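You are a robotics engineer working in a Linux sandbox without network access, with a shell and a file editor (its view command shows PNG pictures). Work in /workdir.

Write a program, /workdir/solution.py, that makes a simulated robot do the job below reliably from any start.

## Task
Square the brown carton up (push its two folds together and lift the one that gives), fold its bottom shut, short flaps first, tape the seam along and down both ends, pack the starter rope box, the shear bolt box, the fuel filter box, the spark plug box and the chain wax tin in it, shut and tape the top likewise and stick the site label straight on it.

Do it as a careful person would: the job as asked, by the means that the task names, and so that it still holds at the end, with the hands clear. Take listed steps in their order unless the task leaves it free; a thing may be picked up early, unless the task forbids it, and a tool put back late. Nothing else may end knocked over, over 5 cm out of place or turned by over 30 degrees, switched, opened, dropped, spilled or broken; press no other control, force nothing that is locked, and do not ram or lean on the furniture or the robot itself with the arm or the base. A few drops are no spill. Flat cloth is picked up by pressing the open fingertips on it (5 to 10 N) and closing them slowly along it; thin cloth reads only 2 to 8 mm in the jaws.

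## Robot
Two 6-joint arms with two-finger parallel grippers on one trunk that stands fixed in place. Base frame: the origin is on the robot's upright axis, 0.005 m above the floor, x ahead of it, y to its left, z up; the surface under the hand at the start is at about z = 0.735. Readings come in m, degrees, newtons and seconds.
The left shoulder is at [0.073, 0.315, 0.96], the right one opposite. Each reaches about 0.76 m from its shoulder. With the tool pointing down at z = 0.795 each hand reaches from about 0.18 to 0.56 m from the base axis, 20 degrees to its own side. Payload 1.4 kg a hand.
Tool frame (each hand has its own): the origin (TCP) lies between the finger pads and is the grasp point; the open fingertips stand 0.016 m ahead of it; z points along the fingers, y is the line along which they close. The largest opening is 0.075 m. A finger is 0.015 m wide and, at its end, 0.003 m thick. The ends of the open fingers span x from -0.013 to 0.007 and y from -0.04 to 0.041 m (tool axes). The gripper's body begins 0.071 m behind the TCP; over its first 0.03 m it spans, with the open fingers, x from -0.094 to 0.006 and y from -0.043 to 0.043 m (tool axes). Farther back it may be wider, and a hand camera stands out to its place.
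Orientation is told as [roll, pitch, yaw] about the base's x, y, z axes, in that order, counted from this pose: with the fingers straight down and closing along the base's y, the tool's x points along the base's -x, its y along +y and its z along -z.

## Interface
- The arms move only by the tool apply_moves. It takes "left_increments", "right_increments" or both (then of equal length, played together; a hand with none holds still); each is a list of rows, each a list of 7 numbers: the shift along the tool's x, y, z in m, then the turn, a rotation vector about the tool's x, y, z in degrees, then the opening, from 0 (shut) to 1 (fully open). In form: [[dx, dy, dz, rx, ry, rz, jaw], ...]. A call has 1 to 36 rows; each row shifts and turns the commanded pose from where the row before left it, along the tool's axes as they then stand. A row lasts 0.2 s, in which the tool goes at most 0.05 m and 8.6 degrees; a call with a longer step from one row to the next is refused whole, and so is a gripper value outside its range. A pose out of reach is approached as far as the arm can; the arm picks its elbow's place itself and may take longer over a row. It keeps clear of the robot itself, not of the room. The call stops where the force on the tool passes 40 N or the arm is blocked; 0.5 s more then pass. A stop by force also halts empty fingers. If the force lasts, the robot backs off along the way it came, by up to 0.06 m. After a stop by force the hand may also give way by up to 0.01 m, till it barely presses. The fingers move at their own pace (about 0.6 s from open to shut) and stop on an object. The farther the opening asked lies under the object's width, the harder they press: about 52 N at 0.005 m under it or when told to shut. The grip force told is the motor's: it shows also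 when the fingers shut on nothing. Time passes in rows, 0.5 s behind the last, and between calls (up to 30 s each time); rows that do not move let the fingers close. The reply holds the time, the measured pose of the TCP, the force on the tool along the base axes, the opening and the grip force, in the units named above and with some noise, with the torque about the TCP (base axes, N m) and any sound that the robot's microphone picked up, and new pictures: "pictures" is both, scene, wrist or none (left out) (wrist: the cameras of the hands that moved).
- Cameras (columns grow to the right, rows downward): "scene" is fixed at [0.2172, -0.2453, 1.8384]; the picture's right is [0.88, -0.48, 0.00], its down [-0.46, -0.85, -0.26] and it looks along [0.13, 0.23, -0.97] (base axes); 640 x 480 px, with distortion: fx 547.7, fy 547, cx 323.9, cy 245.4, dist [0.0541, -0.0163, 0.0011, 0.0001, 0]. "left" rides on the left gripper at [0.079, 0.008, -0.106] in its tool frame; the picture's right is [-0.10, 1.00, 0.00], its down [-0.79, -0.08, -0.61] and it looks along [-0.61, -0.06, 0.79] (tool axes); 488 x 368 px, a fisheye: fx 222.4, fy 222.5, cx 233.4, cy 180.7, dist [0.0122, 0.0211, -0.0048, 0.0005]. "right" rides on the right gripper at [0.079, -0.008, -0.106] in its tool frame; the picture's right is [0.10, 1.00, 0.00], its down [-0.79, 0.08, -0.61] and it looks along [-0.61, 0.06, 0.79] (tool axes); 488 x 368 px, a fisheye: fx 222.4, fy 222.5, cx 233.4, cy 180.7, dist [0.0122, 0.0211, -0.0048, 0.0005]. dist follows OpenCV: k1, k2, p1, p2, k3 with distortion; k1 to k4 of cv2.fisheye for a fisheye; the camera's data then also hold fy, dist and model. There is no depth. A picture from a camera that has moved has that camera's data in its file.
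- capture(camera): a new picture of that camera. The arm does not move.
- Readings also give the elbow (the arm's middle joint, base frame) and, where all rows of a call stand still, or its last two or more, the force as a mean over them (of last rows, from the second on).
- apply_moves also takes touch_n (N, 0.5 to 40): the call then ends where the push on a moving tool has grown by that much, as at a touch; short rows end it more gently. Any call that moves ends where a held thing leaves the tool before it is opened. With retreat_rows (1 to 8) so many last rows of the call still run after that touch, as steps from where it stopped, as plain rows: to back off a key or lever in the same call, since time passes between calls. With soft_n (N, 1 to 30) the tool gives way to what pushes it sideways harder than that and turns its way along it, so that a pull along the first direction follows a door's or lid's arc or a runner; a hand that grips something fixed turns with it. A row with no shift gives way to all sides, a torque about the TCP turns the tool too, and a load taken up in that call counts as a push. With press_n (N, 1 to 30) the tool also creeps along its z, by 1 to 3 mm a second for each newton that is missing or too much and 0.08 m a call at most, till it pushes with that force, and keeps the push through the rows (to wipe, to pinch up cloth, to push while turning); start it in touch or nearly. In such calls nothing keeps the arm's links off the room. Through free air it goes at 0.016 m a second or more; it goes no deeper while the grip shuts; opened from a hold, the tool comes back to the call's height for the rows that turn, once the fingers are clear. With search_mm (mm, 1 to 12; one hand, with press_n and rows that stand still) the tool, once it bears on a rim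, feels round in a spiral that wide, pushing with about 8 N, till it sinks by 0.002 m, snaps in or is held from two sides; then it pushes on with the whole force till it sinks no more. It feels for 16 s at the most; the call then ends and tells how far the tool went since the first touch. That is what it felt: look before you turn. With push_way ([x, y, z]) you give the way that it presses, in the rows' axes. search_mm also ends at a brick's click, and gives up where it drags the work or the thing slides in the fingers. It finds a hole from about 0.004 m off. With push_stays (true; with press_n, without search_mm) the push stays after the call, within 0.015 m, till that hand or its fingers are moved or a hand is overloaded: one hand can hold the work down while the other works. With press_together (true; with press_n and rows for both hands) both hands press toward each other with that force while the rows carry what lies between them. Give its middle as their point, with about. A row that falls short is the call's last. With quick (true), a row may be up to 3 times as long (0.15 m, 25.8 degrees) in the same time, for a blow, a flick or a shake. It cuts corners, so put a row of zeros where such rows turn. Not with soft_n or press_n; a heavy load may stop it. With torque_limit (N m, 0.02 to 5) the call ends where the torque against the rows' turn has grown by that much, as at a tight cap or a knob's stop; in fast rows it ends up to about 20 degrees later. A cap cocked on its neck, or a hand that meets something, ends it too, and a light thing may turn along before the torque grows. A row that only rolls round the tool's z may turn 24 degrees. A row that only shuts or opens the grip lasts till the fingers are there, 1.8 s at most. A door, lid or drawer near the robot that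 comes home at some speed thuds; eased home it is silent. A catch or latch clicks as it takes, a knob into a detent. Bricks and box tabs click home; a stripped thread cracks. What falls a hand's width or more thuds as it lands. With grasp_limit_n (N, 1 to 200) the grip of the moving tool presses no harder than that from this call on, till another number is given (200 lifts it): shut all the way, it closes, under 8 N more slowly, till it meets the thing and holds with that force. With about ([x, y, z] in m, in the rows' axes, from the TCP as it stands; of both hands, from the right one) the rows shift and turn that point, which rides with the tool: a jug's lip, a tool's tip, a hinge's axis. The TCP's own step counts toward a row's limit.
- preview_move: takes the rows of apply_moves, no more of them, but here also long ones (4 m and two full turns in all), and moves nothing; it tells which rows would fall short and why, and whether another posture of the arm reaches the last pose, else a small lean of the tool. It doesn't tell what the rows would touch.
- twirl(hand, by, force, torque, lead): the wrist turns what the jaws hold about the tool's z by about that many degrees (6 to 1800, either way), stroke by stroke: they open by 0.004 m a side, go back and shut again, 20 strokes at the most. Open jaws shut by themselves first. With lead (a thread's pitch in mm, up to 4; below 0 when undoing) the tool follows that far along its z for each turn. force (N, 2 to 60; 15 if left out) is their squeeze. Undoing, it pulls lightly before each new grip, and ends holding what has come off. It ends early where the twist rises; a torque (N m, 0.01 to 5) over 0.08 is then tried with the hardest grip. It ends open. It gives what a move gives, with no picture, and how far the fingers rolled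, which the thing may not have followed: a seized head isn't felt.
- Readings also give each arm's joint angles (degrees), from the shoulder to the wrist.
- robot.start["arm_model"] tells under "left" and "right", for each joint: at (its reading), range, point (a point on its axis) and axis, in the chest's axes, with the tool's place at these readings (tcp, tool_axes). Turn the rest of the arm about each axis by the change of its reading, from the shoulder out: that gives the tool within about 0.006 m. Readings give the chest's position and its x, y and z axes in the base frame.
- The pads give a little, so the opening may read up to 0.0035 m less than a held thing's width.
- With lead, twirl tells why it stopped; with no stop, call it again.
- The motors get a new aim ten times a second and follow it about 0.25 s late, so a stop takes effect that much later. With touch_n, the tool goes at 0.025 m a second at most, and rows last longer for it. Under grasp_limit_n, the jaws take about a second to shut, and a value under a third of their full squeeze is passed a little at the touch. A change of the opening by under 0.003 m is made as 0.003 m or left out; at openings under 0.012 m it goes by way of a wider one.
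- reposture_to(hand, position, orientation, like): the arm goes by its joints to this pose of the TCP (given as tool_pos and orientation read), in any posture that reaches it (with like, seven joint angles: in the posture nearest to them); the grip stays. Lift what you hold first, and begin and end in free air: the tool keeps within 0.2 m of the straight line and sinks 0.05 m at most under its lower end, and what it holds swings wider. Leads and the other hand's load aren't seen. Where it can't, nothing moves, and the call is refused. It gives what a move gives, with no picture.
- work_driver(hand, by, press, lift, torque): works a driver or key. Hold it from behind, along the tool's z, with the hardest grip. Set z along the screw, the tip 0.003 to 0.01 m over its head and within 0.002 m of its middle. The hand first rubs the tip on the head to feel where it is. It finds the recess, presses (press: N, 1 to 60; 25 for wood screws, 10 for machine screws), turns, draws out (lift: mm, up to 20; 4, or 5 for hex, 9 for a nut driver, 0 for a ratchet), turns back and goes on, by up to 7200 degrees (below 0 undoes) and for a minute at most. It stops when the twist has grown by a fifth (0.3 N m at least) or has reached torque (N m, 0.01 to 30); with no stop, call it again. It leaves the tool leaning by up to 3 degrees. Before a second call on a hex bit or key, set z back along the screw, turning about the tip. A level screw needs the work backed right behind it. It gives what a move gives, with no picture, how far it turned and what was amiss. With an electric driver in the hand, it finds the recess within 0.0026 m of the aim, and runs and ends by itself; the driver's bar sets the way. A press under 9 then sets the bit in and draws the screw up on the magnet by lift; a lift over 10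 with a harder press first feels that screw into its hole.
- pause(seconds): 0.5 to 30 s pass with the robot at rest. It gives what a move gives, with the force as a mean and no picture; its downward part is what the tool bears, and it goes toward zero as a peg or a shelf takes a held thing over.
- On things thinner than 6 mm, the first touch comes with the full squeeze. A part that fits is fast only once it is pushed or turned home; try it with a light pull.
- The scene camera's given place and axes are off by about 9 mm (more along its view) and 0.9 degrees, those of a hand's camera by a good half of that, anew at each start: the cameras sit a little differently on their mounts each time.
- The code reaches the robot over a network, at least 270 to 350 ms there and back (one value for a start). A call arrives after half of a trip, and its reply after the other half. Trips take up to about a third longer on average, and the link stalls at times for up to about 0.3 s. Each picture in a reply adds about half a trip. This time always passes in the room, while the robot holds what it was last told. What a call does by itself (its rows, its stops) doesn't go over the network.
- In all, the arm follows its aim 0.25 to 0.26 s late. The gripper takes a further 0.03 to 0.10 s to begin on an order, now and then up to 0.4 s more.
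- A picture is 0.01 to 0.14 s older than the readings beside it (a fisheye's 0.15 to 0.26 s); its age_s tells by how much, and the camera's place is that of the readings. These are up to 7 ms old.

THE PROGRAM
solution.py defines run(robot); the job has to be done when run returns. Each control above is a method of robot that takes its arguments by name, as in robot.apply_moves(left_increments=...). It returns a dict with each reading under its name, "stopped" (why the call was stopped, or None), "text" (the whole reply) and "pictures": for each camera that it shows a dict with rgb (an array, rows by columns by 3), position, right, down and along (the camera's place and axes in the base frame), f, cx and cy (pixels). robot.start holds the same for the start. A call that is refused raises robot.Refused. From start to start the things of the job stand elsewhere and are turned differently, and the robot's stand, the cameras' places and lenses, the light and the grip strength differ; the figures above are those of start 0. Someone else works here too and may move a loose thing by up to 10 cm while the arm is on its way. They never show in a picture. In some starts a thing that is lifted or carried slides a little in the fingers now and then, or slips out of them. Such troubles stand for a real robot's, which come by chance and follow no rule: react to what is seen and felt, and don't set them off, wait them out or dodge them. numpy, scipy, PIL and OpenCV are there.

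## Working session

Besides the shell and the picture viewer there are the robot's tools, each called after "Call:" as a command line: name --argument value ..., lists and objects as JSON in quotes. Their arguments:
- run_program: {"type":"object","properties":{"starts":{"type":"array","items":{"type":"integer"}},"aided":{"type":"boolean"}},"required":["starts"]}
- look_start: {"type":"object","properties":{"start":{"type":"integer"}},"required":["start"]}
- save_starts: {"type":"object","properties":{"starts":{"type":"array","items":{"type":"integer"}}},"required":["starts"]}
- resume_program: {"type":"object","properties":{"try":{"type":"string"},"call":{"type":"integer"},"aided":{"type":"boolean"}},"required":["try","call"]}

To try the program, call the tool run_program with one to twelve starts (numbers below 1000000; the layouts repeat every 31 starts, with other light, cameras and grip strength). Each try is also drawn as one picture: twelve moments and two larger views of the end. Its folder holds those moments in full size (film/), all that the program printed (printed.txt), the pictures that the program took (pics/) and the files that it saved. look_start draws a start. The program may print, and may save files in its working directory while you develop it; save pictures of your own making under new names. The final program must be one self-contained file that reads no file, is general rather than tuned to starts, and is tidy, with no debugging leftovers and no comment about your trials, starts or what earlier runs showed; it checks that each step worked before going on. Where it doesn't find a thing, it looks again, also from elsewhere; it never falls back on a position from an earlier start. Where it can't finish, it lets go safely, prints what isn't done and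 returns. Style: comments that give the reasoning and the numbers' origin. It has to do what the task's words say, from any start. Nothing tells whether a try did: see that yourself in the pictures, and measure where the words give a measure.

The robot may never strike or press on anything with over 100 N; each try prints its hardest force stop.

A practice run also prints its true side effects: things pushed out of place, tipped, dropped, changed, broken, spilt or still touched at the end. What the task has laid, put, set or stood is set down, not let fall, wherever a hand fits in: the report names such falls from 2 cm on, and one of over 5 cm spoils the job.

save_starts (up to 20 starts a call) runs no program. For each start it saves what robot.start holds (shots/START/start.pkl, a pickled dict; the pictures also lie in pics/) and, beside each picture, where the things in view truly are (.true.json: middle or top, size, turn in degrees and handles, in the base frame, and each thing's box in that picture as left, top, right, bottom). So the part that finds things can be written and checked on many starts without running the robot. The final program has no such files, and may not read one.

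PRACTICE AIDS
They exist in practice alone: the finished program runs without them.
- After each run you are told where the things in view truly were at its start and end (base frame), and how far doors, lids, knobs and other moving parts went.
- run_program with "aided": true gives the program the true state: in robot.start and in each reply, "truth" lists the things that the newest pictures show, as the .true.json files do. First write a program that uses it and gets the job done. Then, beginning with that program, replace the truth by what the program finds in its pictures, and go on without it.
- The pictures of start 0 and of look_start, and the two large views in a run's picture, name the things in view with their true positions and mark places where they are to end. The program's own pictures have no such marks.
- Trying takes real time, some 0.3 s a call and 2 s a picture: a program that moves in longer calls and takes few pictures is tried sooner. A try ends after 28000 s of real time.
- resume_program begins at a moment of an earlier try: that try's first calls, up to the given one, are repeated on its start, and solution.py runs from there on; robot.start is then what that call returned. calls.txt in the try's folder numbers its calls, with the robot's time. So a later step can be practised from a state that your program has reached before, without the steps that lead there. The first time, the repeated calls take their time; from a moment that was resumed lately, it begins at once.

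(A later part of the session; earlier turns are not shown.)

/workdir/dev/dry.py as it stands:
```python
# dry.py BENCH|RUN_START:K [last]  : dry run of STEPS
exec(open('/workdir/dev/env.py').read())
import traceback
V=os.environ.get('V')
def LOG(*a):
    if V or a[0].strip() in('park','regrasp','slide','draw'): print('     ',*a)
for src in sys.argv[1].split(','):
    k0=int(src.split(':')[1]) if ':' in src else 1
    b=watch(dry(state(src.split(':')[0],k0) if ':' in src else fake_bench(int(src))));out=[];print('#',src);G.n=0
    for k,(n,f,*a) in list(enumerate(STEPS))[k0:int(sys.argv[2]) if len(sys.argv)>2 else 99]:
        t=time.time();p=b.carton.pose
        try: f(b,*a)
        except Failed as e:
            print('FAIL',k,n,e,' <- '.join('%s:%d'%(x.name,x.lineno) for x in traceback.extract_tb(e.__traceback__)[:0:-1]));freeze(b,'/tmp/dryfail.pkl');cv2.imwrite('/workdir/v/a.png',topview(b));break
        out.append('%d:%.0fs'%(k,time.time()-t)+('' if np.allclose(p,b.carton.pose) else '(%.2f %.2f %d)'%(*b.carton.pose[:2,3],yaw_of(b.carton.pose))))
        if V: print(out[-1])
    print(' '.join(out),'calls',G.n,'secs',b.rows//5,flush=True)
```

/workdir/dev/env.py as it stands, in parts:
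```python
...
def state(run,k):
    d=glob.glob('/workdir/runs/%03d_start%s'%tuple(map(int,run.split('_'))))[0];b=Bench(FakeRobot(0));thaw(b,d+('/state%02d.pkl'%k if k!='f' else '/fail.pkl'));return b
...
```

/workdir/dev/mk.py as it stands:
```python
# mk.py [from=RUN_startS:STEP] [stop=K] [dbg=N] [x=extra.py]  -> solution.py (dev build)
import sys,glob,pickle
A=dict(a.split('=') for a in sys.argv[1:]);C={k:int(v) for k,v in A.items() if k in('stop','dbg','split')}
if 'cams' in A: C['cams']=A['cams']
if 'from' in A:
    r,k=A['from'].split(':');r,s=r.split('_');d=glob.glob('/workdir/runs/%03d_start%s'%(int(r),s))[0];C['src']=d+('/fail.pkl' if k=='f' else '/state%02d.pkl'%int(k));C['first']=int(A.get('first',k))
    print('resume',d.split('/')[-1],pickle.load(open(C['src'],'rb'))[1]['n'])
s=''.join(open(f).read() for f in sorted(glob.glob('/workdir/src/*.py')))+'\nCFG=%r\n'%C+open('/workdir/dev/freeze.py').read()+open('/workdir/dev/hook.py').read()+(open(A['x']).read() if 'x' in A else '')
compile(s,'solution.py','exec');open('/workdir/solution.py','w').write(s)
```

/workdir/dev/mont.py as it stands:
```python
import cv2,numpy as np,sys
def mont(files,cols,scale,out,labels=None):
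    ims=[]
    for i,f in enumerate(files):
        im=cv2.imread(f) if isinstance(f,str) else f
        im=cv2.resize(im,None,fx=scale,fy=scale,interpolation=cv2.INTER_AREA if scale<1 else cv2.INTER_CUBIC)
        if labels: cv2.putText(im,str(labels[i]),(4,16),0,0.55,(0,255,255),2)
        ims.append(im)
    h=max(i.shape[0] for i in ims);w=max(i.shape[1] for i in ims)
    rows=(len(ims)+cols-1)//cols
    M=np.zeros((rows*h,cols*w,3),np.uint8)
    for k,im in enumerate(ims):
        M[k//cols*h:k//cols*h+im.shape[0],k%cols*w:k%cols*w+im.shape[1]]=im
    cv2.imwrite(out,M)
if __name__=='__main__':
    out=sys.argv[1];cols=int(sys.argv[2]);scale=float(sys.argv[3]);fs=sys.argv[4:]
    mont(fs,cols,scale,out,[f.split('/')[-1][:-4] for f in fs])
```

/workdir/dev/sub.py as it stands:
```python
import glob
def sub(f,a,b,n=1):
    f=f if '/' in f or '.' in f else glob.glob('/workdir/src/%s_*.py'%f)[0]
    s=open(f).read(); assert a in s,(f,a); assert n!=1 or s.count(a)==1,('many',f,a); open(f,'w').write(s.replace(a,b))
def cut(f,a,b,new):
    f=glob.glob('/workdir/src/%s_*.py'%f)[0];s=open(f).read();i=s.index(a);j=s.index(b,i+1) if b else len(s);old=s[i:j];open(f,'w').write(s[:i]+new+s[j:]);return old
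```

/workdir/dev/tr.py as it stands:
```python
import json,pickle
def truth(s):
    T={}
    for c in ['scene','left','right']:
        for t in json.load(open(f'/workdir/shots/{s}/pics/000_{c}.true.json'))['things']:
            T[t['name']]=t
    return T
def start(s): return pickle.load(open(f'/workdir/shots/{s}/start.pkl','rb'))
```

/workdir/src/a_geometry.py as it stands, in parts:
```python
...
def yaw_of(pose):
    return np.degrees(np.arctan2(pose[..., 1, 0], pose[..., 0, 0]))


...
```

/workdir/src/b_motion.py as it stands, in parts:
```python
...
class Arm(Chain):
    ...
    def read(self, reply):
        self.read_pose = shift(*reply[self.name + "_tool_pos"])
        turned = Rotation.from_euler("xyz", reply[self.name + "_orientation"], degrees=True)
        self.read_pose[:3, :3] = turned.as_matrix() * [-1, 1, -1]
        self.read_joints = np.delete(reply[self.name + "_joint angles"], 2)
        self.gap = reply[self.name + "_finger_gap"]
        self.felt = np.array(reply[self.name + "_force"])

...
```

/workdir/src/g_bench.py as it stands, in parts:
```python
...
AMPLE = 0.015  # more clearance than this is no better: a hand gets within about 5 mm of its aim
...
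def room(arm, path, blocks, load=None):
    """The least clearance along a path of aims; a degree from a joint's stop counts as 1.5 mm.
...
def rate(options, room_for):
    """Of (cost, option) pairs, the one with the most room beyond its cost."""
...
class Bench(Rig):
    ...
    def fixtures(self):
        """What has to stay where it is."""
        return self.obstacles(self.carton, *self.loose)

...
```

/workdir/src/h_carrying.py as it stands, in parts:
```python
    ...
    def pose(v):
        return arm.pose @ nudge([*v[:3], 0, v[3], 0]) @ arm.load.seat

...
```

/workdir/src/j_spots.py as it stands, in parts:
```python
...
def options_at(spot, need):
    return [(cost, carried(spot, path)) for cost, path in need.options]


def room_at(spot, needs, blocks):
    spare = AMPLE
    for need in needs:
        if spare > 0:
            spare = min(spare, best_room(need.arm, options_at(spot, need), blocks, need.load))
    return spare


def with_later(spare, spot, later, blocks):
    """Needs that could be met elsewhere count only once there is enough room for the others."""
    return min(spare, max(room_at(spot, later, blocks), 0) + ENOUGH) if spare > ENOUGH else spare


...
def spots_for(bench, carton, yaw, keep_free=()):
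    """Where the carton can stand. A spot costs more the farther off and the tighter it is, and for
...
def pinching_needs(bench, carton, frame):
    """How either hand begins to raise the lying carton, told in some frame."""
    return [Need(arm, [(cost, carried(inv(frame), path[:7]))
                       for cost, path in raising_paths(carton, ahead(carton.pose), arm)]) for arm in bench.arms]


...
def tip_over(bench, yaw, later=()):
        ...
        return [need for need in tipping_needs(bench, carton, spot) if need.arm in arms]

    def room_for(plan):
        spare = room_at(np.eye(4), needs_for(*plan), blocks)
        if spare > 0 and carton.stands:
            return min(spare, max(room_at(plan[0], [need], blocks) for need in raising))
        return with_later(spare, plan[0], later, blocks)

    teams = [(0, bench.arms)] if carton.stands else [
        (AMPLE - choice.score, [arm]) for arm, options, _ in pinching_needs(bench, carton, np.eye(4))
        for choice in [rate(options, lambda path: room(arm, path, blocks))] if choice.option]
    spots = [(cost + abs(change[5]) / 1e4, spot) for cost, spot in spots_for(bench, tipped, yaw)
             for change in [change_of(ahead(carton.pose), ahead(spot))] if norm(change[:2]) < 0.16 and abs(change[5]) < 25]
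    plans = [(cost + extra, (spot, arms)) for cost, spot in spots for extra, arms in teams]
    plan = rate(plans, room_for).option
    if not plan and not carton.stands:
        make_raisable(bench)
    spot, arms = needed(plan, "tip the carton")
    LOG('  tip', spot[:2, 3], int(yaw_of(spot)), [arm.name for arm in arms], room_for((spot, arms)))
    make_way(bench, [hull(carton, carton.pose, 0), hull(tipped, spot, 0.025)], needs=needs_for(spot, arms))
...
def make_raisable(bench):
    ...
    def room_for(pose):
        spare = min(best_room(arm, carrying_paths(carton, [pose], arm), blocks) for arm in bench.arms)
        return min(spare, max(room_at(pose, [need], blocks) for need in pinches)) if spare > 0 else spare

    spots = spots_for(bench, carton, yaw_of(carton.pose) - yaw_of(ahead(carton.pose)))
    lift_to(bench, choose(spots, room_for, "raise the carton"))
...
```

View /workdir/v/a.png

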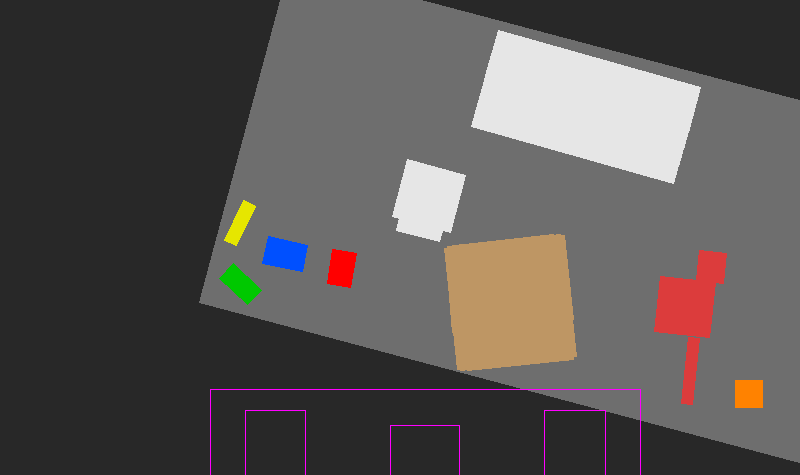

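```bash
cd /workdir && cat > /tmp/t.py <<'E'
exec(open('/workdir/dev/env.py').read())
opts=[(d,p,a) for d in (20,32,44,55) for p,a in itertools.product((25, 40, 10, 50), (0, 35, -35))]
for r in '130_37 131_37 137_68 130_35 130_38 130_40 130_42 133_53 133_60 133_73 137_62 137_63 137_66 137_72 141_71 141_77 141_81 141_82'.split():
    try: b=state(r,2)
    except Exception as e: print(r,'?');continue
    c=b.carton;blocks=b.fixtures();out=[]
    for n in pinching_needs(b,c,np.eye(4)):
        q=rate([(k,i) for i,(k,p) in enumerate(n.options)],lambda i:room(n.arm,n.options[i][1],blocks))
        out.append((opts[q.option],int(q.room*1e3),int(q.score*1e3)) if q.option is not None else None)
    print(r,c.pose[:2,3],int(yaw_of(c.pose)),out)
E
python3 /tmp/t.py
```

```text
130_37 [ 0.348 -0.181] -88 [None, ((55, 25, 35), 5, -5)]
131_37 [ 0.334 -0.186] -90 [None, None]
137_68 [ 0.349 -0.181] -87 [None, ((55, 25, 35), 4, -6)]
130_35 [ 0.373 -0.184] -99 [None, ((55, 25, 0), 13, 4)]
130_38 [ 0.432 -0.103] -102 [((20, 50, 0), 15, 12), ((32, 25, -35), 13, 9)]
130_40 [ 0.448 -0.159] -67 [None, ((44, 10, -35), 15, 5)]
130_42 [0.382 0.123] -78 [((55, 40, 0), 15, 4), ((32, 50, -35), 13, 6)]
133_53 [ 0.407 -0.042] -79 [((55, 50, 35), 13, 0), ((44, 25, 0), 15, 9)]
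133_60 [ 0.367 -0.175] -86 [None, ((55, 10, 0), 15, 4)]
133_73 [0.381 0.128] -74 [((55, 40, 0), 15, 4), ((20, 50, -35), 12, 7)]
137_62 [ 0.374 -0.079] -90 [((55, 50, 35), 4, -8), ((55, 25, 0), 15, 6)]
137_63 [ 0.467 -0.02 ] -85 [((20, 50, 0), 15, 12), ((20, 25, 0), 15, 15)]
137_66 [ 0.377 -0.182] -101 [((55, 50, 35), 7, -5), ((55, 25, 0), 15, 6)]
137_72 [ 0.397 -0.062] -91 [((44, 50, 35), 15, 4), ((55, 25, 0), 15, 6)]
141_71 [ 0.448 -0.157] -67 [None, ((44, 10, -35), 15, 5)]
141_77 [ 0.424 -0.083] -90 [((44, 50, 35), 15, 4), ((32, 25, 0), 13, 10)]
141_81 [ 0.459 -0.11 ] -77 [((55, 50, 35), 13, 0), ((44, 10, 0), 15, 7)]
141_82 [ 0.356 -0.119] -91 [None, ((55, 25, -35), 8, -1)]
```

```bash
cd /workdir && python3 - <<'E'
exec(open('/workdir/dev/sub.py').read())
sub('j','''    teams = [(0, bench.arms)] if carton.stands else [
        (AMPLE - choice.score, [arm]) for arm, options, _ in pinching_needs(bench, carton, np.eye(4))
        for choice in [rate(options, lambda path: room(arm, path, blocks))] if choice.option]
''','''    teams = [(0, bench.arms)] if carton.stands else [
        (AMPLE - score, [need.arm]) for need in pinching_needs(bench, carton, np.eye(4))
        for score in [score_at(np.eye(4), need, blocks)] if score > -0.002]
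''')
sub('j','''def with_later(''','''def score_at(spot, need, blocks):
    """The room for a need, less what the path costs that gives it."""
    return rate(options_at(spot, need), lambda path: room(need.arm, path, blocks)).score


def with_later(''')
sub('j','''        return min(spare, max(room_at(pose, [need], blocks) for need in pinches)) if spare > 0 else spare

    spots = spots_for(bench, carton, yaw_of''','''        return min(spare, max(score_at(pose, need, blocks) for need in pinches)) if spare > 0 else spare

    spots = spots_for(bench, carton, yaw_of''')
E
time V=1 python3 dev/dry.py 141_99:2 4 2>&1 | tail -12; V=1 python3 dev/dry.py 130_37:2 4 2>&1 | tail -12;  python3 dev/mk.py from=141_99:2 stop=4 dbg=0
```

```text
# 141_99:2
FAIL 2 stand it on end there is no room to tip the carton needed:44 <- tip_over:195 <- stand_up:9
 calls 2 secs 11
# 130_37:2
FAIL 2 stand it on end there is no room to tip the carton needed:44 <- tip_over:195 <- stand_up:9
 calls 2 secs 10
resume 141_start99 57
real	0m16.398s
user	0m16.494s
sys	0m0.058s
```

Call:
resume_program --try "141_start99" --call 57 --aided true

```text
start 99: the program ran to its end; ended at 351 s after 37 calls; force stops 0; side effects: none; picture: runs/143_start99/film.png
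truly, at the start (base frame, m): brown carton middle [0.339, -0.128, 0.75], turned -89.0 degrees; starter rope box middle [0.447, 0.28, 0.76], turned 78.0 degrees; brown carton inside top [0.294, -0.128, 0.827], turned -89.0 degrees; shear bolt box middle [0.419, 0.166, 0.763], turned -9.0 degrees; fuel filter box middle [0.389, 0.079, 0.767], turned -55.0 degrees; spark plug box middle [0.301, 0.1, 0.761], turned -90.0 degrees; chain wax tin middle [0.166, -0.647, 0.766], turned -74.0 degrees; site label middle [0.542, -0.002, 0.823], turned -105.0 degrees; brown carton back wall middle [0.341, -0.277, 0.759], turned to 178.0 degrees (shut 90.0, open 0.0); brown carton back top flap middle [0.429, -0.276, 0.759], turned to 0.0 degrees (shut 90.0, open 0.0); brown carton back bottom flap middle [0.252, -0.278, 0.759], turned to 0.0 degrees (shut 90.0, open 0.0); brown carton front top flap middle [0.428, -0.127, 0.75], turned to 0.0 degrees (shut 90.0, open 0.0); red tape gun middle [0.303, -0.524, 0.777], turned -7.0 degrees; brown carton front bottom flap middle [0.25, -0.129, 0.75], turned to 0.0 degrees (shut 90.0, open 0.0); brown carton left wall middle [0.339, -0.092, 0.757], turned to 2.0 degrees (shut 90.0, open 0.0); brown carton left top flap middle [0.423, -0.092, 0.757], turned to 0.0 degrees (shut 90.0, open 0.0)
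truly, at the end (base frame, m): brown carton middle [0.292, -0.099, 0.875], turned -123.0 degrees; starter rope box middle [0.447, 0.28, 0.76], turned 78.0 degrees; brown carton inside top [0.356, -0.14, 0.919], turned -123.0 degrees; shear bolt box middle [0.419, 0.166, 0.763], turned -9.0 degrees; fuel filter box middle [0.387, 0.368, 0.767], turned 47.0 degrees; spark plug box middle [0.508, 0.369, 0.761], turned -26.0 degrees; chain wax tin middle [0.166, -0.647, 0.766], turned -74.0 degrees; site label middle [0.542, -0.002, 0.823], turned -105.0 degrees; brown carton front bottom flap middle [0.291, -0.098, 0.964], turned to -1.5 degrees (shut 90.0, open 0.0); brown carton right bottom flap middle [0.316, -0.206, 0.917], turned to 97.4 degrees (shut 90.0, open 0.0); brown carton right wall middle [0.294, -0.237, 0.875], turned to 87.4 degrees (shut 90.0, open 0.0); brown carton left bottom flap middle [0.393, -0.08, 0.918], turned to 95.9 degrees (shut 90.0, open 0.0); brown carton back bottom flap middle [0.417, -0.187, 0.964], turned to 0.2 degrees (shut 90.0, open 0.0); brown carton left wall middle [0.415, -0.049, 0.875], turned to 87.4 degrees (shut 90.0, open 0.0); brown carton right top flap middle [0.294, -0.237, 0.79], turned to 0.1 degrees (shut 90.0, open 0.0); brown carton back wall middle [0.418, -0.187, 0.875], turned to 92.6 degrees (shut 90.0, open 0.0)
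truly, parts that move: brown carton back wall turns from 90 (shut) to 0 (open) degrees: 178 at the start, 92.5 to 178 on the way, 92.6 at the end; brown carton back top flap turns from 90 (shut) to 0 (open) degrees: 0 at the start, 0 to 0 on the way, 0 at the end; brown carton back bottom flap turns from 90 (shut) to 0 (open) degrees: 0 at the start, -4 to 0.4 on the way, 0.2 at the end; brown carton front top flap turns from 90 (shut) to 0 (open) degrees: 0 at the start, 0 to 0 on the way, 0 at the end; brown carton front bottom flap turns from 90 (shut) to 0 (open) degrees: 0 at the start, -1.5 to 1.1 on the way, -1.5 at the end; brown carton left wall turns from 90 (shut) to 0 (open) degrees: 2 at the start, 2 to 87.5 on the way, 87.4 at the end; brown carton left top flap turns from 90 (shut) to 0 (open) degrees: 0 at the start, 0 to 0 on the way, -0 at the end; brown carton left bottom flap turns from 90 (shut) to 0 (open) degrees: -0 at the start, -0 to 158.7 on the way, 95.9 at the end
Once more, since there is no room to tip the carton.
```

```bash
cd /workdir && cut -c1-190 runs/143_start99/log.txt | sed 's/|l e[^|]*|r/|r/' | tail -42
```

```text
== 2 stand it on end #57 t=0 cpu=0
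  fit #59 carton  [ 0.343 -0.171] [-83  85   2   1   0   0] m0.73 932 d[-2  0  1] lw=87 brown=[0.351, -0.167] -84
  fit #61 carton  [ 0.442 -0.2  ] [-124   79    2    1    0    0] m0.67 935 d[2 0 2] lw=80 brown=[0.457, -0.19] -125
  FAILED #61 there is no room to tip the carton
  tip [ 0.34 -0.15] -119 ['right'] 0.015
  fit #66 carton  [ 0.443 -0.199] [-124   79    1   -1    0    0] m0.81 856 d[1 2 0] lw=80 brown=[0.457, -0.19] -125
  > astride #67 t=246 |r e[ 0 -1 -1] 0d F[-1  0  1] g53 lw=80 brown=[0.457, -0.19] -125
  > pinched #69 t=251 |r e[ 1 -5  2] 2d F[0 1 1] g16 bbf=-4 lw=77 brown=[0.461, -0.192] -127
  became 0.9018 0.3839
  fit #73 carton  [ 0.352 -0.14 ] [-121   76    1   -2   -1    0] m0.90 1506 d[12 10 -1] lw=77 brown=[0.301, -0.09] -121
== 3 fold the bottom's short flaps #73 t=266 cpu=30
  spot [ 0.352 -0.14 ] -121 0.00778 here
  fit #75 carton  [ 0.35  -0.139] [-122   76    2   -2    0    1] m0.79 1346 d[-2  1  0] lw=77 brown=[0.301, -0.09] -121
  folded |r e[-1 -3 -3] 1d F[0 0 1] g50 lbf=97 lw=87 brown=[0.294, -0.099] -123
  fit #80 carton  [ 0.349 -0.139] [-121   86    1   -1   -1   58] m0.89 1671 d[-2  0  0] lbf=56 lw=87 brown=[0.293, -0.098] -122
  stands -0.9736562
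  fit #82 carton  [ 0.348 -0.14 ] [-123   88   -1    0    0   58] m0.78 1490 d[-1 -1 -1] lbf=56 lw=87 brown=[0.293, -0.098] -122
  folded |r e[ 1 -6  1] 2d F[0 0 9] g37 lbf=56 lw=87 rbf=89 brown=[0.293, -0.1] -123
  fit #87 carton  [ 0.349 -0.14 ] [-122   86   -1   54   -1   58] m0.90 1630 d[1 0 1] lbf=56 lw=87 rbf=51 brown=[0.293, -0.099] -123
  stands -0.71931225
  fit #89 carton  [ 0.35  -0.141] [-124   86   -2   53   -1   57] m0.87 1027 d[ 1 -2 -2] lbf=56 lw=87 rbf=51 brown=[0.293, -0.099] -123
  folded |r e[-9 -7 -5] 3d F[1 1 0] g0 lbf=158 lw=87 rbf=163 brown=[0.292, -0.098] -123
  fit #94 carton  [ 0.348 -0.14 ] [-122   86   -1   92   -2   93] m0.89 1867 d[-2  1  2] lbf=95 lw=87 rbf=97 brown=[0.292, -0.099] -123
== END #94 t=351
```

```bash
cd /workdir && python3 dev/mk.py dbg=0 && cat src/k_flaps.py src/l_taping.py src/m_packing.py
```

```text
# ---------------------------------------------------------------- folding the flaps

WAY_BACK = 6  # so many of a path's last aims let the flap rise again
HALF_FOLDED = 48  # where a flap comes to rest that has been pushed level


def hinge_of(top, flap, arm):
    """The frame in the hinge of a flap that is on an arm's side; odd ones are short."""
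    return top @ (shift(0, arm.side * LONG / 2, -CARD) if flap % 2 else shift(y=arm.side * SHORT / 2))


def fold_stages(flap):
    """The flap's angle, the push (a crease takes about 1.8 N m a metre), and how far the fingertip
    is out and up from where it pushes."""
    push = 4.5 if flap % 2 else 7
    return [(0, 0, 0.012, 0.06), (0, 0, 0.012, 0), (0, 0, 0, 0), (4, push / 2, 0, 0),
            *((angle, push, 0, 0) for angle in range(15, 91, 15)), (91, 1.3 * push, 0, 0),
            (75, push / 3, 0, 0), (60, 0, 0, 0), (45, 0, 0, 0), (35, 0, 0.004, 0), (25, 0, 0.012, 0),
            (15, 0, 0.012, 0.06)]


def folding_paths(top, flap, arm):
    for pitch, lean in itertools.product((15, 28, 3), (30, 40)):
        yield abs(pitch - 15) / 1e4 + (lean - 30) / 3000, [
            astride(hinge_of(top, flap, arm), arm, apply(turn(X, angle), [0, CARD + out, 0.056]) + up * Z,
                    (push * cos(angle), push * sin(max(angle, 20))), pitch, lean, 0.036)
            for angle, push, out, up in fold_stages(flap)]


def backing_paths(top, flap, arm, folded):
    """The other hand takes the push: low on its own flap, or on the wall once that flap is folded."""
    height, rise, gap, leans = (-0.014, 1, OPENING, (48, 57)) if folded else (0.02, 1.5, 0.05, (20, 28))
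    for pitch, lean in itertools.product((15, 28, 3), leans):
        yield abs(pitch - 15) / 1e4 + (lean - leans[0]) / 3000, [
            astride(hinge_of(top, flap, arm), arm, np.array([0, CARD + out, height + rise * up]),
                    (push * cos(angle), 0), pitch, lean, gap) for angle, push, out, up in fold_stages(flap)]


def overfolding_paths(top, arm):
    """Bent right down into the carton, the short flaps spring back to level. The fingers are shut
    and have their straight side toward the hinge."""
    for yaw in (90, 82, 74):
        def at(angle, force, out=0.0):
            pitch = np.interp(angle, [61, 90, 140, 155], [46, 36, 23, 16])
            flap = hinge_of(top, 1, arm) @ turn(X, arm.side * angle)
            tip = apply(flap, [0, arm.side * (CARD + out + 0.0075 * abs(cos(pitch + angle))), 0.054])
            return Aim(hand(tip, yaw_of(top) - arm.side * yaw, pitch), 0, -arm.side * force * flap[:3, 1])
        yield (90 - yaw) / 3000, [
            at(35, 0, 0.06), at(42, 0), at(55, 2), *(at(angle, 4.5) for angle in (70, 85, 100, 120, 140, 155)),
            at(140, 1), at(120, 0), at(100, 0), at(75, 0), at(50, 0, 0.03), at(35, 0, 0.06)]


def flap_needs(bench, height, short):
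    """The left flap goes first."""
    top = placed(0, 0, height, 90 * short)
    return [Need(arm, list(paths)) for arm in bench.arms for paths in
            [folding_paths(top, short, arm), backing_paths(top, short, arm, arm is bench.left),
             overfolding_paths(top, arm)][:2 + short]]


def push_flaps(bench, paths_for, flaps, angle):
    """Follow paths after which some flaps should rest at an angle. Held down for some seconds, a
    crease springs back less. Returns views of the carton."""
    carton = bench.carton
    paths = bench.reach_for_carton(paths_for, "fold the flaps")
    bench.move({arm: path[:-WAY_BACK] for arm, path in paths.items()}, speed=0.055, rest=25)
    LOG('  folded', STATE(bench), TRUE())
    short_by = max(arm.miss[2] for arm in paths)
    bench.move({arm: path[-WAY_BACK:] for arm, path in paths.items()}, speed=0.06)
    if short_by > 0.025:
        raise Failed("a flap did not give")
    carton.flaps[flaps] = angle
    views = bench.views_of(carton.body[:3, 3], bench.arms)
    bench.find(carton, views)
    return views


def fold_flaps(bench):
    """Push the flaps on both sides level, one after the other: pushed at once, only the weaker of
    them would give. Returns their numbers."""
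    carton = bench.carton
    flaps = [(round(yaw_of(inv(carton.pose) @ ahead(carton.pose)) / 90) + 1 + arm.side) % 4 for arm in bench.arms]
    for worker, flap in zip(bench.arms, flaps):
        def paths_for(arm):
            top = ahead(carton.top)
            return (folding_paths(top, flap, arm) if arm is worker else
                    backing_paths(top, flap, arm, carton.flaps[flap ^ 2] > HALF_FOLDED / 2))
        if carton.flaps[flap] < HALF_FOLDED - 12:
            views = push_flaps(bench, paths_for, flap, HALF_FOLDED)
            unfolded = carton.at(carton.pose)
            unfolded.flaps[flap] = 0
            stands = coloured(views, "card", *(apply(carton.pose, each.faces) for each in (unfolded, carton)))
            LOG('  stands', stands)
            if stands > 0.3:
                carton.become(unfolded)
                raise Failed("a flap still stands")
    return flaps


# ---------------------------------------------------------------- taping

TAB = 0.046  # the leaflet shows the tape about this far down each end
RIPS = 11  # for the whole strip: a rip is heard for about every 3 cm, and a snap where it parts
Stroke = namedtuple("Stroke", "start far_wall onto_top first_part along to_edge round_edge near_wall tab_end cut away")
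# The gun's slant from the upright has to keep its side plate off the far edge, which a skew helps,
# and its blade and roll off the near one. With cost: the slants at both walls, and the skew.
GUN_TILTS = [((far - 12) / 1500 + (48 - near) / 2000, (far, near, skew))
             for far, skew in ((12, 8), (15, 11), (18, 14)) for near in (48, 43)]


def stroke_for(top, seat, far, near, skew):
    """The roller's way up the far wall, along the seam and down the near wall, where the gun is
    tilted until the blade bites. Pushing round a corner, it would slip back; so it goes free there.
    The tape takes some 5 N to unwind, which holds the roller back by up to 2 cm."""
    def at(x, z, slant, yaw=0.0, push=(0, 0)):
        attitude = turn(Z, yaw) @ turn(X, 90) @ turn(Z, slant - 90) @ inv(seat)
        return touching(top, [x, 0, z], attitude, apply(seat, ROLLER), [push[0], 0, push[1]], None)

    wall, level = LONG / 2 + CARD + ROLLER_RADIUS, CARD + ROLLER_RADIUS - 0.002
    over = 22 + (far - 12) * 1.5
    steep = min(over - 2, 24)  # keeps the handle 2 cm from the left hand
    tab_end = [at(-wall - 0.002, -TAB, near, 7, (5, 0))] * 2
    return Stroke(
        [off(at(wall + 0.016, 0.045, over + 5, -skew), -0.1 * top[:3, 1]), at(wall + 0.016, 0, far + 6, -skew),
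         at(wall + 0.014, -TAB, far + 3, -skew), at(wall - 0.002, -TAB, far, -skew),
         *[at(wall - 0.002, -TAB, far, -skew, (-6.5, 0))] * 2],
        [at(wall - 0.002, -0.025, far + 1, -skew, (-6.5, 0)), at(wall - 0.002, -0.005, far + 5, -skew, (-6, 0)),
         at(wall, 0.006, far + 8, -skew / 2), at(wall, level + 0.012, over + 6)],
        [at(0.087, level + 0.012, over + 2), at(0.086, level, over + 2),
         *[at(0.086, level, over + 2, 0, (0, -5))] * 2],
        [at(0.055, level, steep, 0, (0, -10)), at(0.068, level, steep)],
        [at(0.055, level, steep, 0, (0, -10)), at(-0.095, level, near, 0, (0, -10))],
        [at(-0.104, level, near, 0, (0, -8)), at(-0.104, level, near)],
        [at(-wall - 0.01, level + 0.004, near, 3), at(-wall - 0.012, -0.018, near, 7),
         *[at(-wall - 0.002, -0.014, near + 4, 7, (2, 0))] * 2],  # a wall met early stands the gun up
        [at(-wall - 0.002, -0.012, near, 7, (4.5, 0)), *tab_end],
        tab_end,
        [at(-wall, -TAB, 34, 3, (5, 0)), at(-wall - 0.005, -TAB - 0.003, 22, 0, (4, 0))],
        [at(-wall - 0.005, -TAB, 22), at(-wall - 0.03, -TAB, 22), at(-wall - 0.025, 0.04, 32)])


def shutting_paths(top):
    """The open fingers land on both long flaps and close as they press them down."""
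    for yaw, pitch in [*itertools.product((-40, -30, -50), (40, 48)), (-30, 32)]:
        def at(angle, force, height=0.0):
            y, z = apply(turn(X, angle), [0, CARD, 0.06])[1:]
            gap = min((SHORT + 2 * y - 0.003) / cos(yaw), OPENING)
            return touching(top, [-0.062, 0, z + height - 0.003], hand(0 * Z, yaw, pitch), [0.006, 0, TIP], -force * Z, gap)
        yield (abs(yaw + 40) + abs(pitch - 40)) / 5000, [
            at(48, 0, 0.05), at(48, 0), *(at(angle, (angle - 48) / 4) for angle in range(55, 91, 7)), at(90, 20)]


def steadying_paths(top):
    """A fingertip bears on the taped part of the left flap."""
    for yaw, pitch in itertools.product((-75, -60, -90, -45), (38, 48, 28)):
        def at(height, force=0):
            return touching(top, [0.025, 0.045, CARD + height - 0.003], hand(0 * Z, yaw, pitch), [0.006, 0, TIP], -force * Z)
        yield (abs(yaw + 75) + abs(pitch - 38)) / 5000, [off(at(0.05), 0.05 * top[:3, 1]), at(0.02), at(0), at(0, 20)]


def stroke_paths(top, seat):
    return [(cost, sum(stroke_for(top, seat, *tilt), [])) for cost, tilt in GUN_TILTS]


def taping_needs(bench, height):
    top, load = shift(z=height), bench.gun.as_load(Gun.grasp(), np.eye(4))
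    return [Need(bench.right, stroke_paths(top, load.seat), load),
            Need(bench.left, list(shutting_paths(top))), Need(bench.left, list(steadying_paths(top)))]


def seam_is_covered(carton, view):
    """The tape is a much deeper brown than the card beside it, or paler where it shines."""
    points = [[(x, y, CARD) for x in np.linspace(-0.1, 0.1, 11)] for y in (-0.048, -0.012, 0.012, 0.048)]
    pixels = view.project(apply(carton.top, points))
    blue = np.log(sample(cv2.blur(view.rgb[..., 2], (3, 3)), pixels) + 1.0)
    deeper = (blue[[0, 3]].mean(0) - blue[1:3].min(0))[sample(unhidden(view), pixels).all(0)]
    LOG('  seam', (100 * deeper).astype(int))
    return (np.abs(deeper) > 0.08).sum() >= len(deeper) / 2


def tape_seam(bench):
    """The left hand holds the flaps shut and the carton still while the right one runs the gun."""
    left, right = bench.arms
    carton = bench.carton
    needs = taping_needs(bench, carton.top[2, 3])
    if room_at(ahead(carton.pose), needs, bench.fixtures()) <= 0:
        bring(bench, LENGTHWISE, needs)
    make_way(bench, [], ahead(carton.pose), needs, bench.goods)
    blocks = bench.obstacles(carton, bench.gun)
    take_for(bench, bench.gun, lambda load: best_room(right, stroke_paths(ahead(carton.top), load.seat), blocks, load))

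    def gun_tilt():
        return choose(GUN_TILTS, lambda tilt: room(right, sum(stroke_for(ahead(carton.top), right.load.seat, *tilt), []), blocks),
                      "run the tape gun")

    shut = bench.reach_for(carton, lambda: {
        left: choose_path(left, shutting_paths(ahead(carton.top)), blocks, "hold the flaps shut"),
        right: stroke_for(ahead(carton.top), right.load.seat, *gun_tilt()).start})[left]
    gauge(bench, right)
    top, tilt = ahead(carton.top), gun_tilt()
    steady = choose_path(left, steadying_paths(top), blocks, "hold the carton")

    def roll(part, feel=0 * Z, dodges=(), leeway=0.015):
        """Do a part of the stroke. Where it ends against the carton, that tells its place. If it ends
        too high or low, the roller has met an edge, and the part is done again a little aside."""
        nonlocal top
        heard = bench.move({right: getattr(stroke_for(top, right.load.seat, *tilt), part)}, speed=0.045)["heard"]
        LOG('  ', part, heard.count("rip"), "snap" in heard, STATE(bench, [right]), TRUE()[-28:])
        if dodges and not -0.015 < right.miss[2] < leeway:
            top = top @ shift(dodges[0])
            return heard + roll(part, feel, dodges[1:], leeway)
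        if norm(right.miss) > 0.04:
            raise Failed("the tape gun is held up")
        top = top @ shift(*feel * (right.miss @ top[:3, :3]))
        return heard

    bench.move({left: shut}, speed=0.05, grasp_limit_n=200)
    LOG('   shut', tilt, STATE(bench, [left]), TRUE())
    top = shift(*left.miss[:2] * (not carton.taped)) @ top  # by the flaps it drags the carton along
    first = roll("start", X, [0.012]) + roll("far_wall")
    middle = roll("onto_top", Z, [-0.012]) + roll("first_part")
    if "rip" not in middle:
        raise Failed("the tape has not caught on the carton")
    carton.become(carton.shut())
    way_out = [(0, 0, 0), (-0.005, 0, 0.013), (-0.015, 0.1, 0.02)]
    bench.move({left: [*(off(shut[-1], top[:3, :3] @ way) for way in way_out), steady[0]]})
    middle += roll("along")
    bench.move({left: steady}, speed=0.06)
    middle += roll("to_edge") + roll("round_edge", X, [-0.012] * 2, 0.003)
    last = roll("near_wall", X)
    if (first + middle + last).count("rip") < RIPS:
        top = top @ shift(z=-0.012)
        last += roll("tab_end")
    last += roll("cut") + roll("away")
    bench.move({left: steady[::-1]})
    views = bench.views_of(top[:3, 3], [left], 0.3, 15)
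    bench.find(carton, views)
    if (first.count("rip") < 2 or (first + middle + last).count("rip") < RIPS - 1
            or "snap" in middle or "snap" not in last):
        raise Failed("the tape has not run from end to end in one piece")
    if not seam_is_covered(carton, views[0]):
        raise Failed("a part of the seam is bare")


def lay_gun_down(bench, anywhere):
    """Back to where it lay, give or take a little; for the time being, another place will do."""
    gun, carton = bench.gun, bench.carton
    places = [(np.hypot(x, y) / 5, gun.home @ shift(x, y)) for x, y in itertools.product((0, -0.015, 0.015), repeat=2)]
    load = gun.as_load(gun.grasp(), np.eye(4))
    homeward = swept_by(gun.arm, lowering(gun.home, load), load)
    if anywhere:
        places += [(cost + AMPLE, pose) for cost, pose in parking_places(bench, gun)]
    elif distance_to(homeward, balls_on(carton.blocks())) < -0.004:
        bring(bench, LENGTHWISE, [], label_needs(bench, carton.top[2, 3]), homeward)
    put(bench, gun, places)
    astray = change_of(gun.home, gun.pose)
    if not anywhere and (norm(astray[:3]) > 0.033 or norm(astray[3:]) > 18):
        raise Failed("the tape gun is not back in its place")


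# ---------------------------------------------------------------- packing

# The short flaps sweep both ends of the carton, so everything goes lengthwise into its middle: the
# bolts on the rope at the far wall, the filter at the near wall, the plug between, the tin on top.
# For each: its place across the carton, the height of its foot, and the lean that keeps the wedge of
# the fingers off what is beside them. A leaning box is set on one edge and settles as the jaws open.
SLOTS = {"starter rope box": (0.044, 0, 22), "shear bolt box": (0.049, 0.024, 21),
         "fuel filter box": (-0.051, 0, -22), "spark plug box": (-0.006, 0, 5),
         "chain wax tin": (-0.015, 0.038, -5)}
FLOOR = 1.5 * CARD  # one layer of flaps in the middle, two at the ends


def packing_paths(spot, load):
    """Down through the middle of the carton, and over to the thing's place only near the end.
    High up, the wrist cannot point straight down; between the flaps it must, so a thing that was
    grasped aslant lands on one end and swivels level between the pads."""
    good = load.thing
    across, foot, most = SLOTS[good.name]
    deep = 0.005 * (foot == 0)  # down there, camera and palm then have equal room
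    swivel = np.clip(np.degrees(np.arcsin(-load.seat[0, 2])) - 3, 0, 33)
    for half, along, away, lean in itertools.product((0, 180), (0, -0.003, 0.003, -0.006, 0.006), (0, 0.7),
                                                     {most, np.clip(most, -16, 16)}):
        low = foot + FLOOR + good.width / 2 * abs(sin(lean))
        yield abs(along) / 2 + abs(most - lean) / 5000, [
            Aim(spot @ shift(along, across * share, height) @ turn(X, lean * share + away * pitch)
                @ turn(Z, half) @ shift(deep) @ inv(load.seat) @ turn(Y, swivel - pitch), good.width + 0.007)
            for height, share, pitch in ((0.21, 0, 20), (0.11, 0, 7), (low + 0.045, 1, 0),
                                         (low + 0.008, 1, 0), (low, 1, 0))]


def packing_needs(goods):
    loads = [good.as_load(good.grasp(), np.eye(4)) for good in goods]
    return [Need(load.thing.arm, [option for option in packing_paths(np.eye(4), load) if option[0] < 0.0015], load)
            for load in loads]


def pack(bench, good):
    arm, carton = good.arm, bench.carton

    def best_for(load, brush=0.02):
        """The upright flaps give way, most of all at their rims, so the hand may brush them."""
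        pliant = carton.at(shift(z=-0.014) @ carton.pose)
        pliant.flaps[:4] = np.minimum(pliant.flaps[:4], 2)
        blocks, walls = bench.fixtures(), pliant.blocks()
        return rate(packing_paths(turned_to(carton.pose, CROSSWISE), load), lambda path: min(
            room(arm, path, blocks, load), (room(arm, path, walls, load) + brush) / 2))

    if good.pose is None or not carton.holds(good.pose):
        if not arm.load.thing:
            later = packing_needs(bench.goods[bench.goods.index(good) + 1:]) + flap_needs(bench, carton.top[2, 3], True)
            hemmed_in = not access_to(good, bench.obstacles(*bench.loose))
            bring(bench, CROSSWISE, packing_needs([good]), later, access_to(good, bench.fixtures()) * hemmed_in)
        # A grasp may brush them 5 mm more than a straight one does. Leaning jaws would tilt the box.
        brush = 0.025 - min(2 * best_for(good.as_load(good.grasp(0), np.eye(4))).room, 0.02)
        take_for(bench, good, lambda load: best_for(load, brush).room if abs(load.seat[1, 1]) > 0.999 else -1)
        bench.reach_for(carton, lambda: {arm: held(needed(best_for(arm.load).option, f"pack the {good.name}"))})
        gauge(bench, arm)
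        path, seat = needed(best_for(arm.load).option, f"pack the {good.name}"), arm.load.seat
        set_down(bench, arm, path)
        views = bench.look([arm])
        LOG(INSIDE(bench), coloured(views, good.colour, apply(path[-1].pose @ seat, good.faces)))
        if coloured(views, good.colour, apply(path[-1].pose @ seat, good.faces)) < -0.3:
            bench.seen_in(good, views)  # hidden by the others, unless it is seen elsewhere
        if not carton.holds(good.pose):
            raise Failed(f"the {good.name} is not in the carton")
    good.pose = None
```

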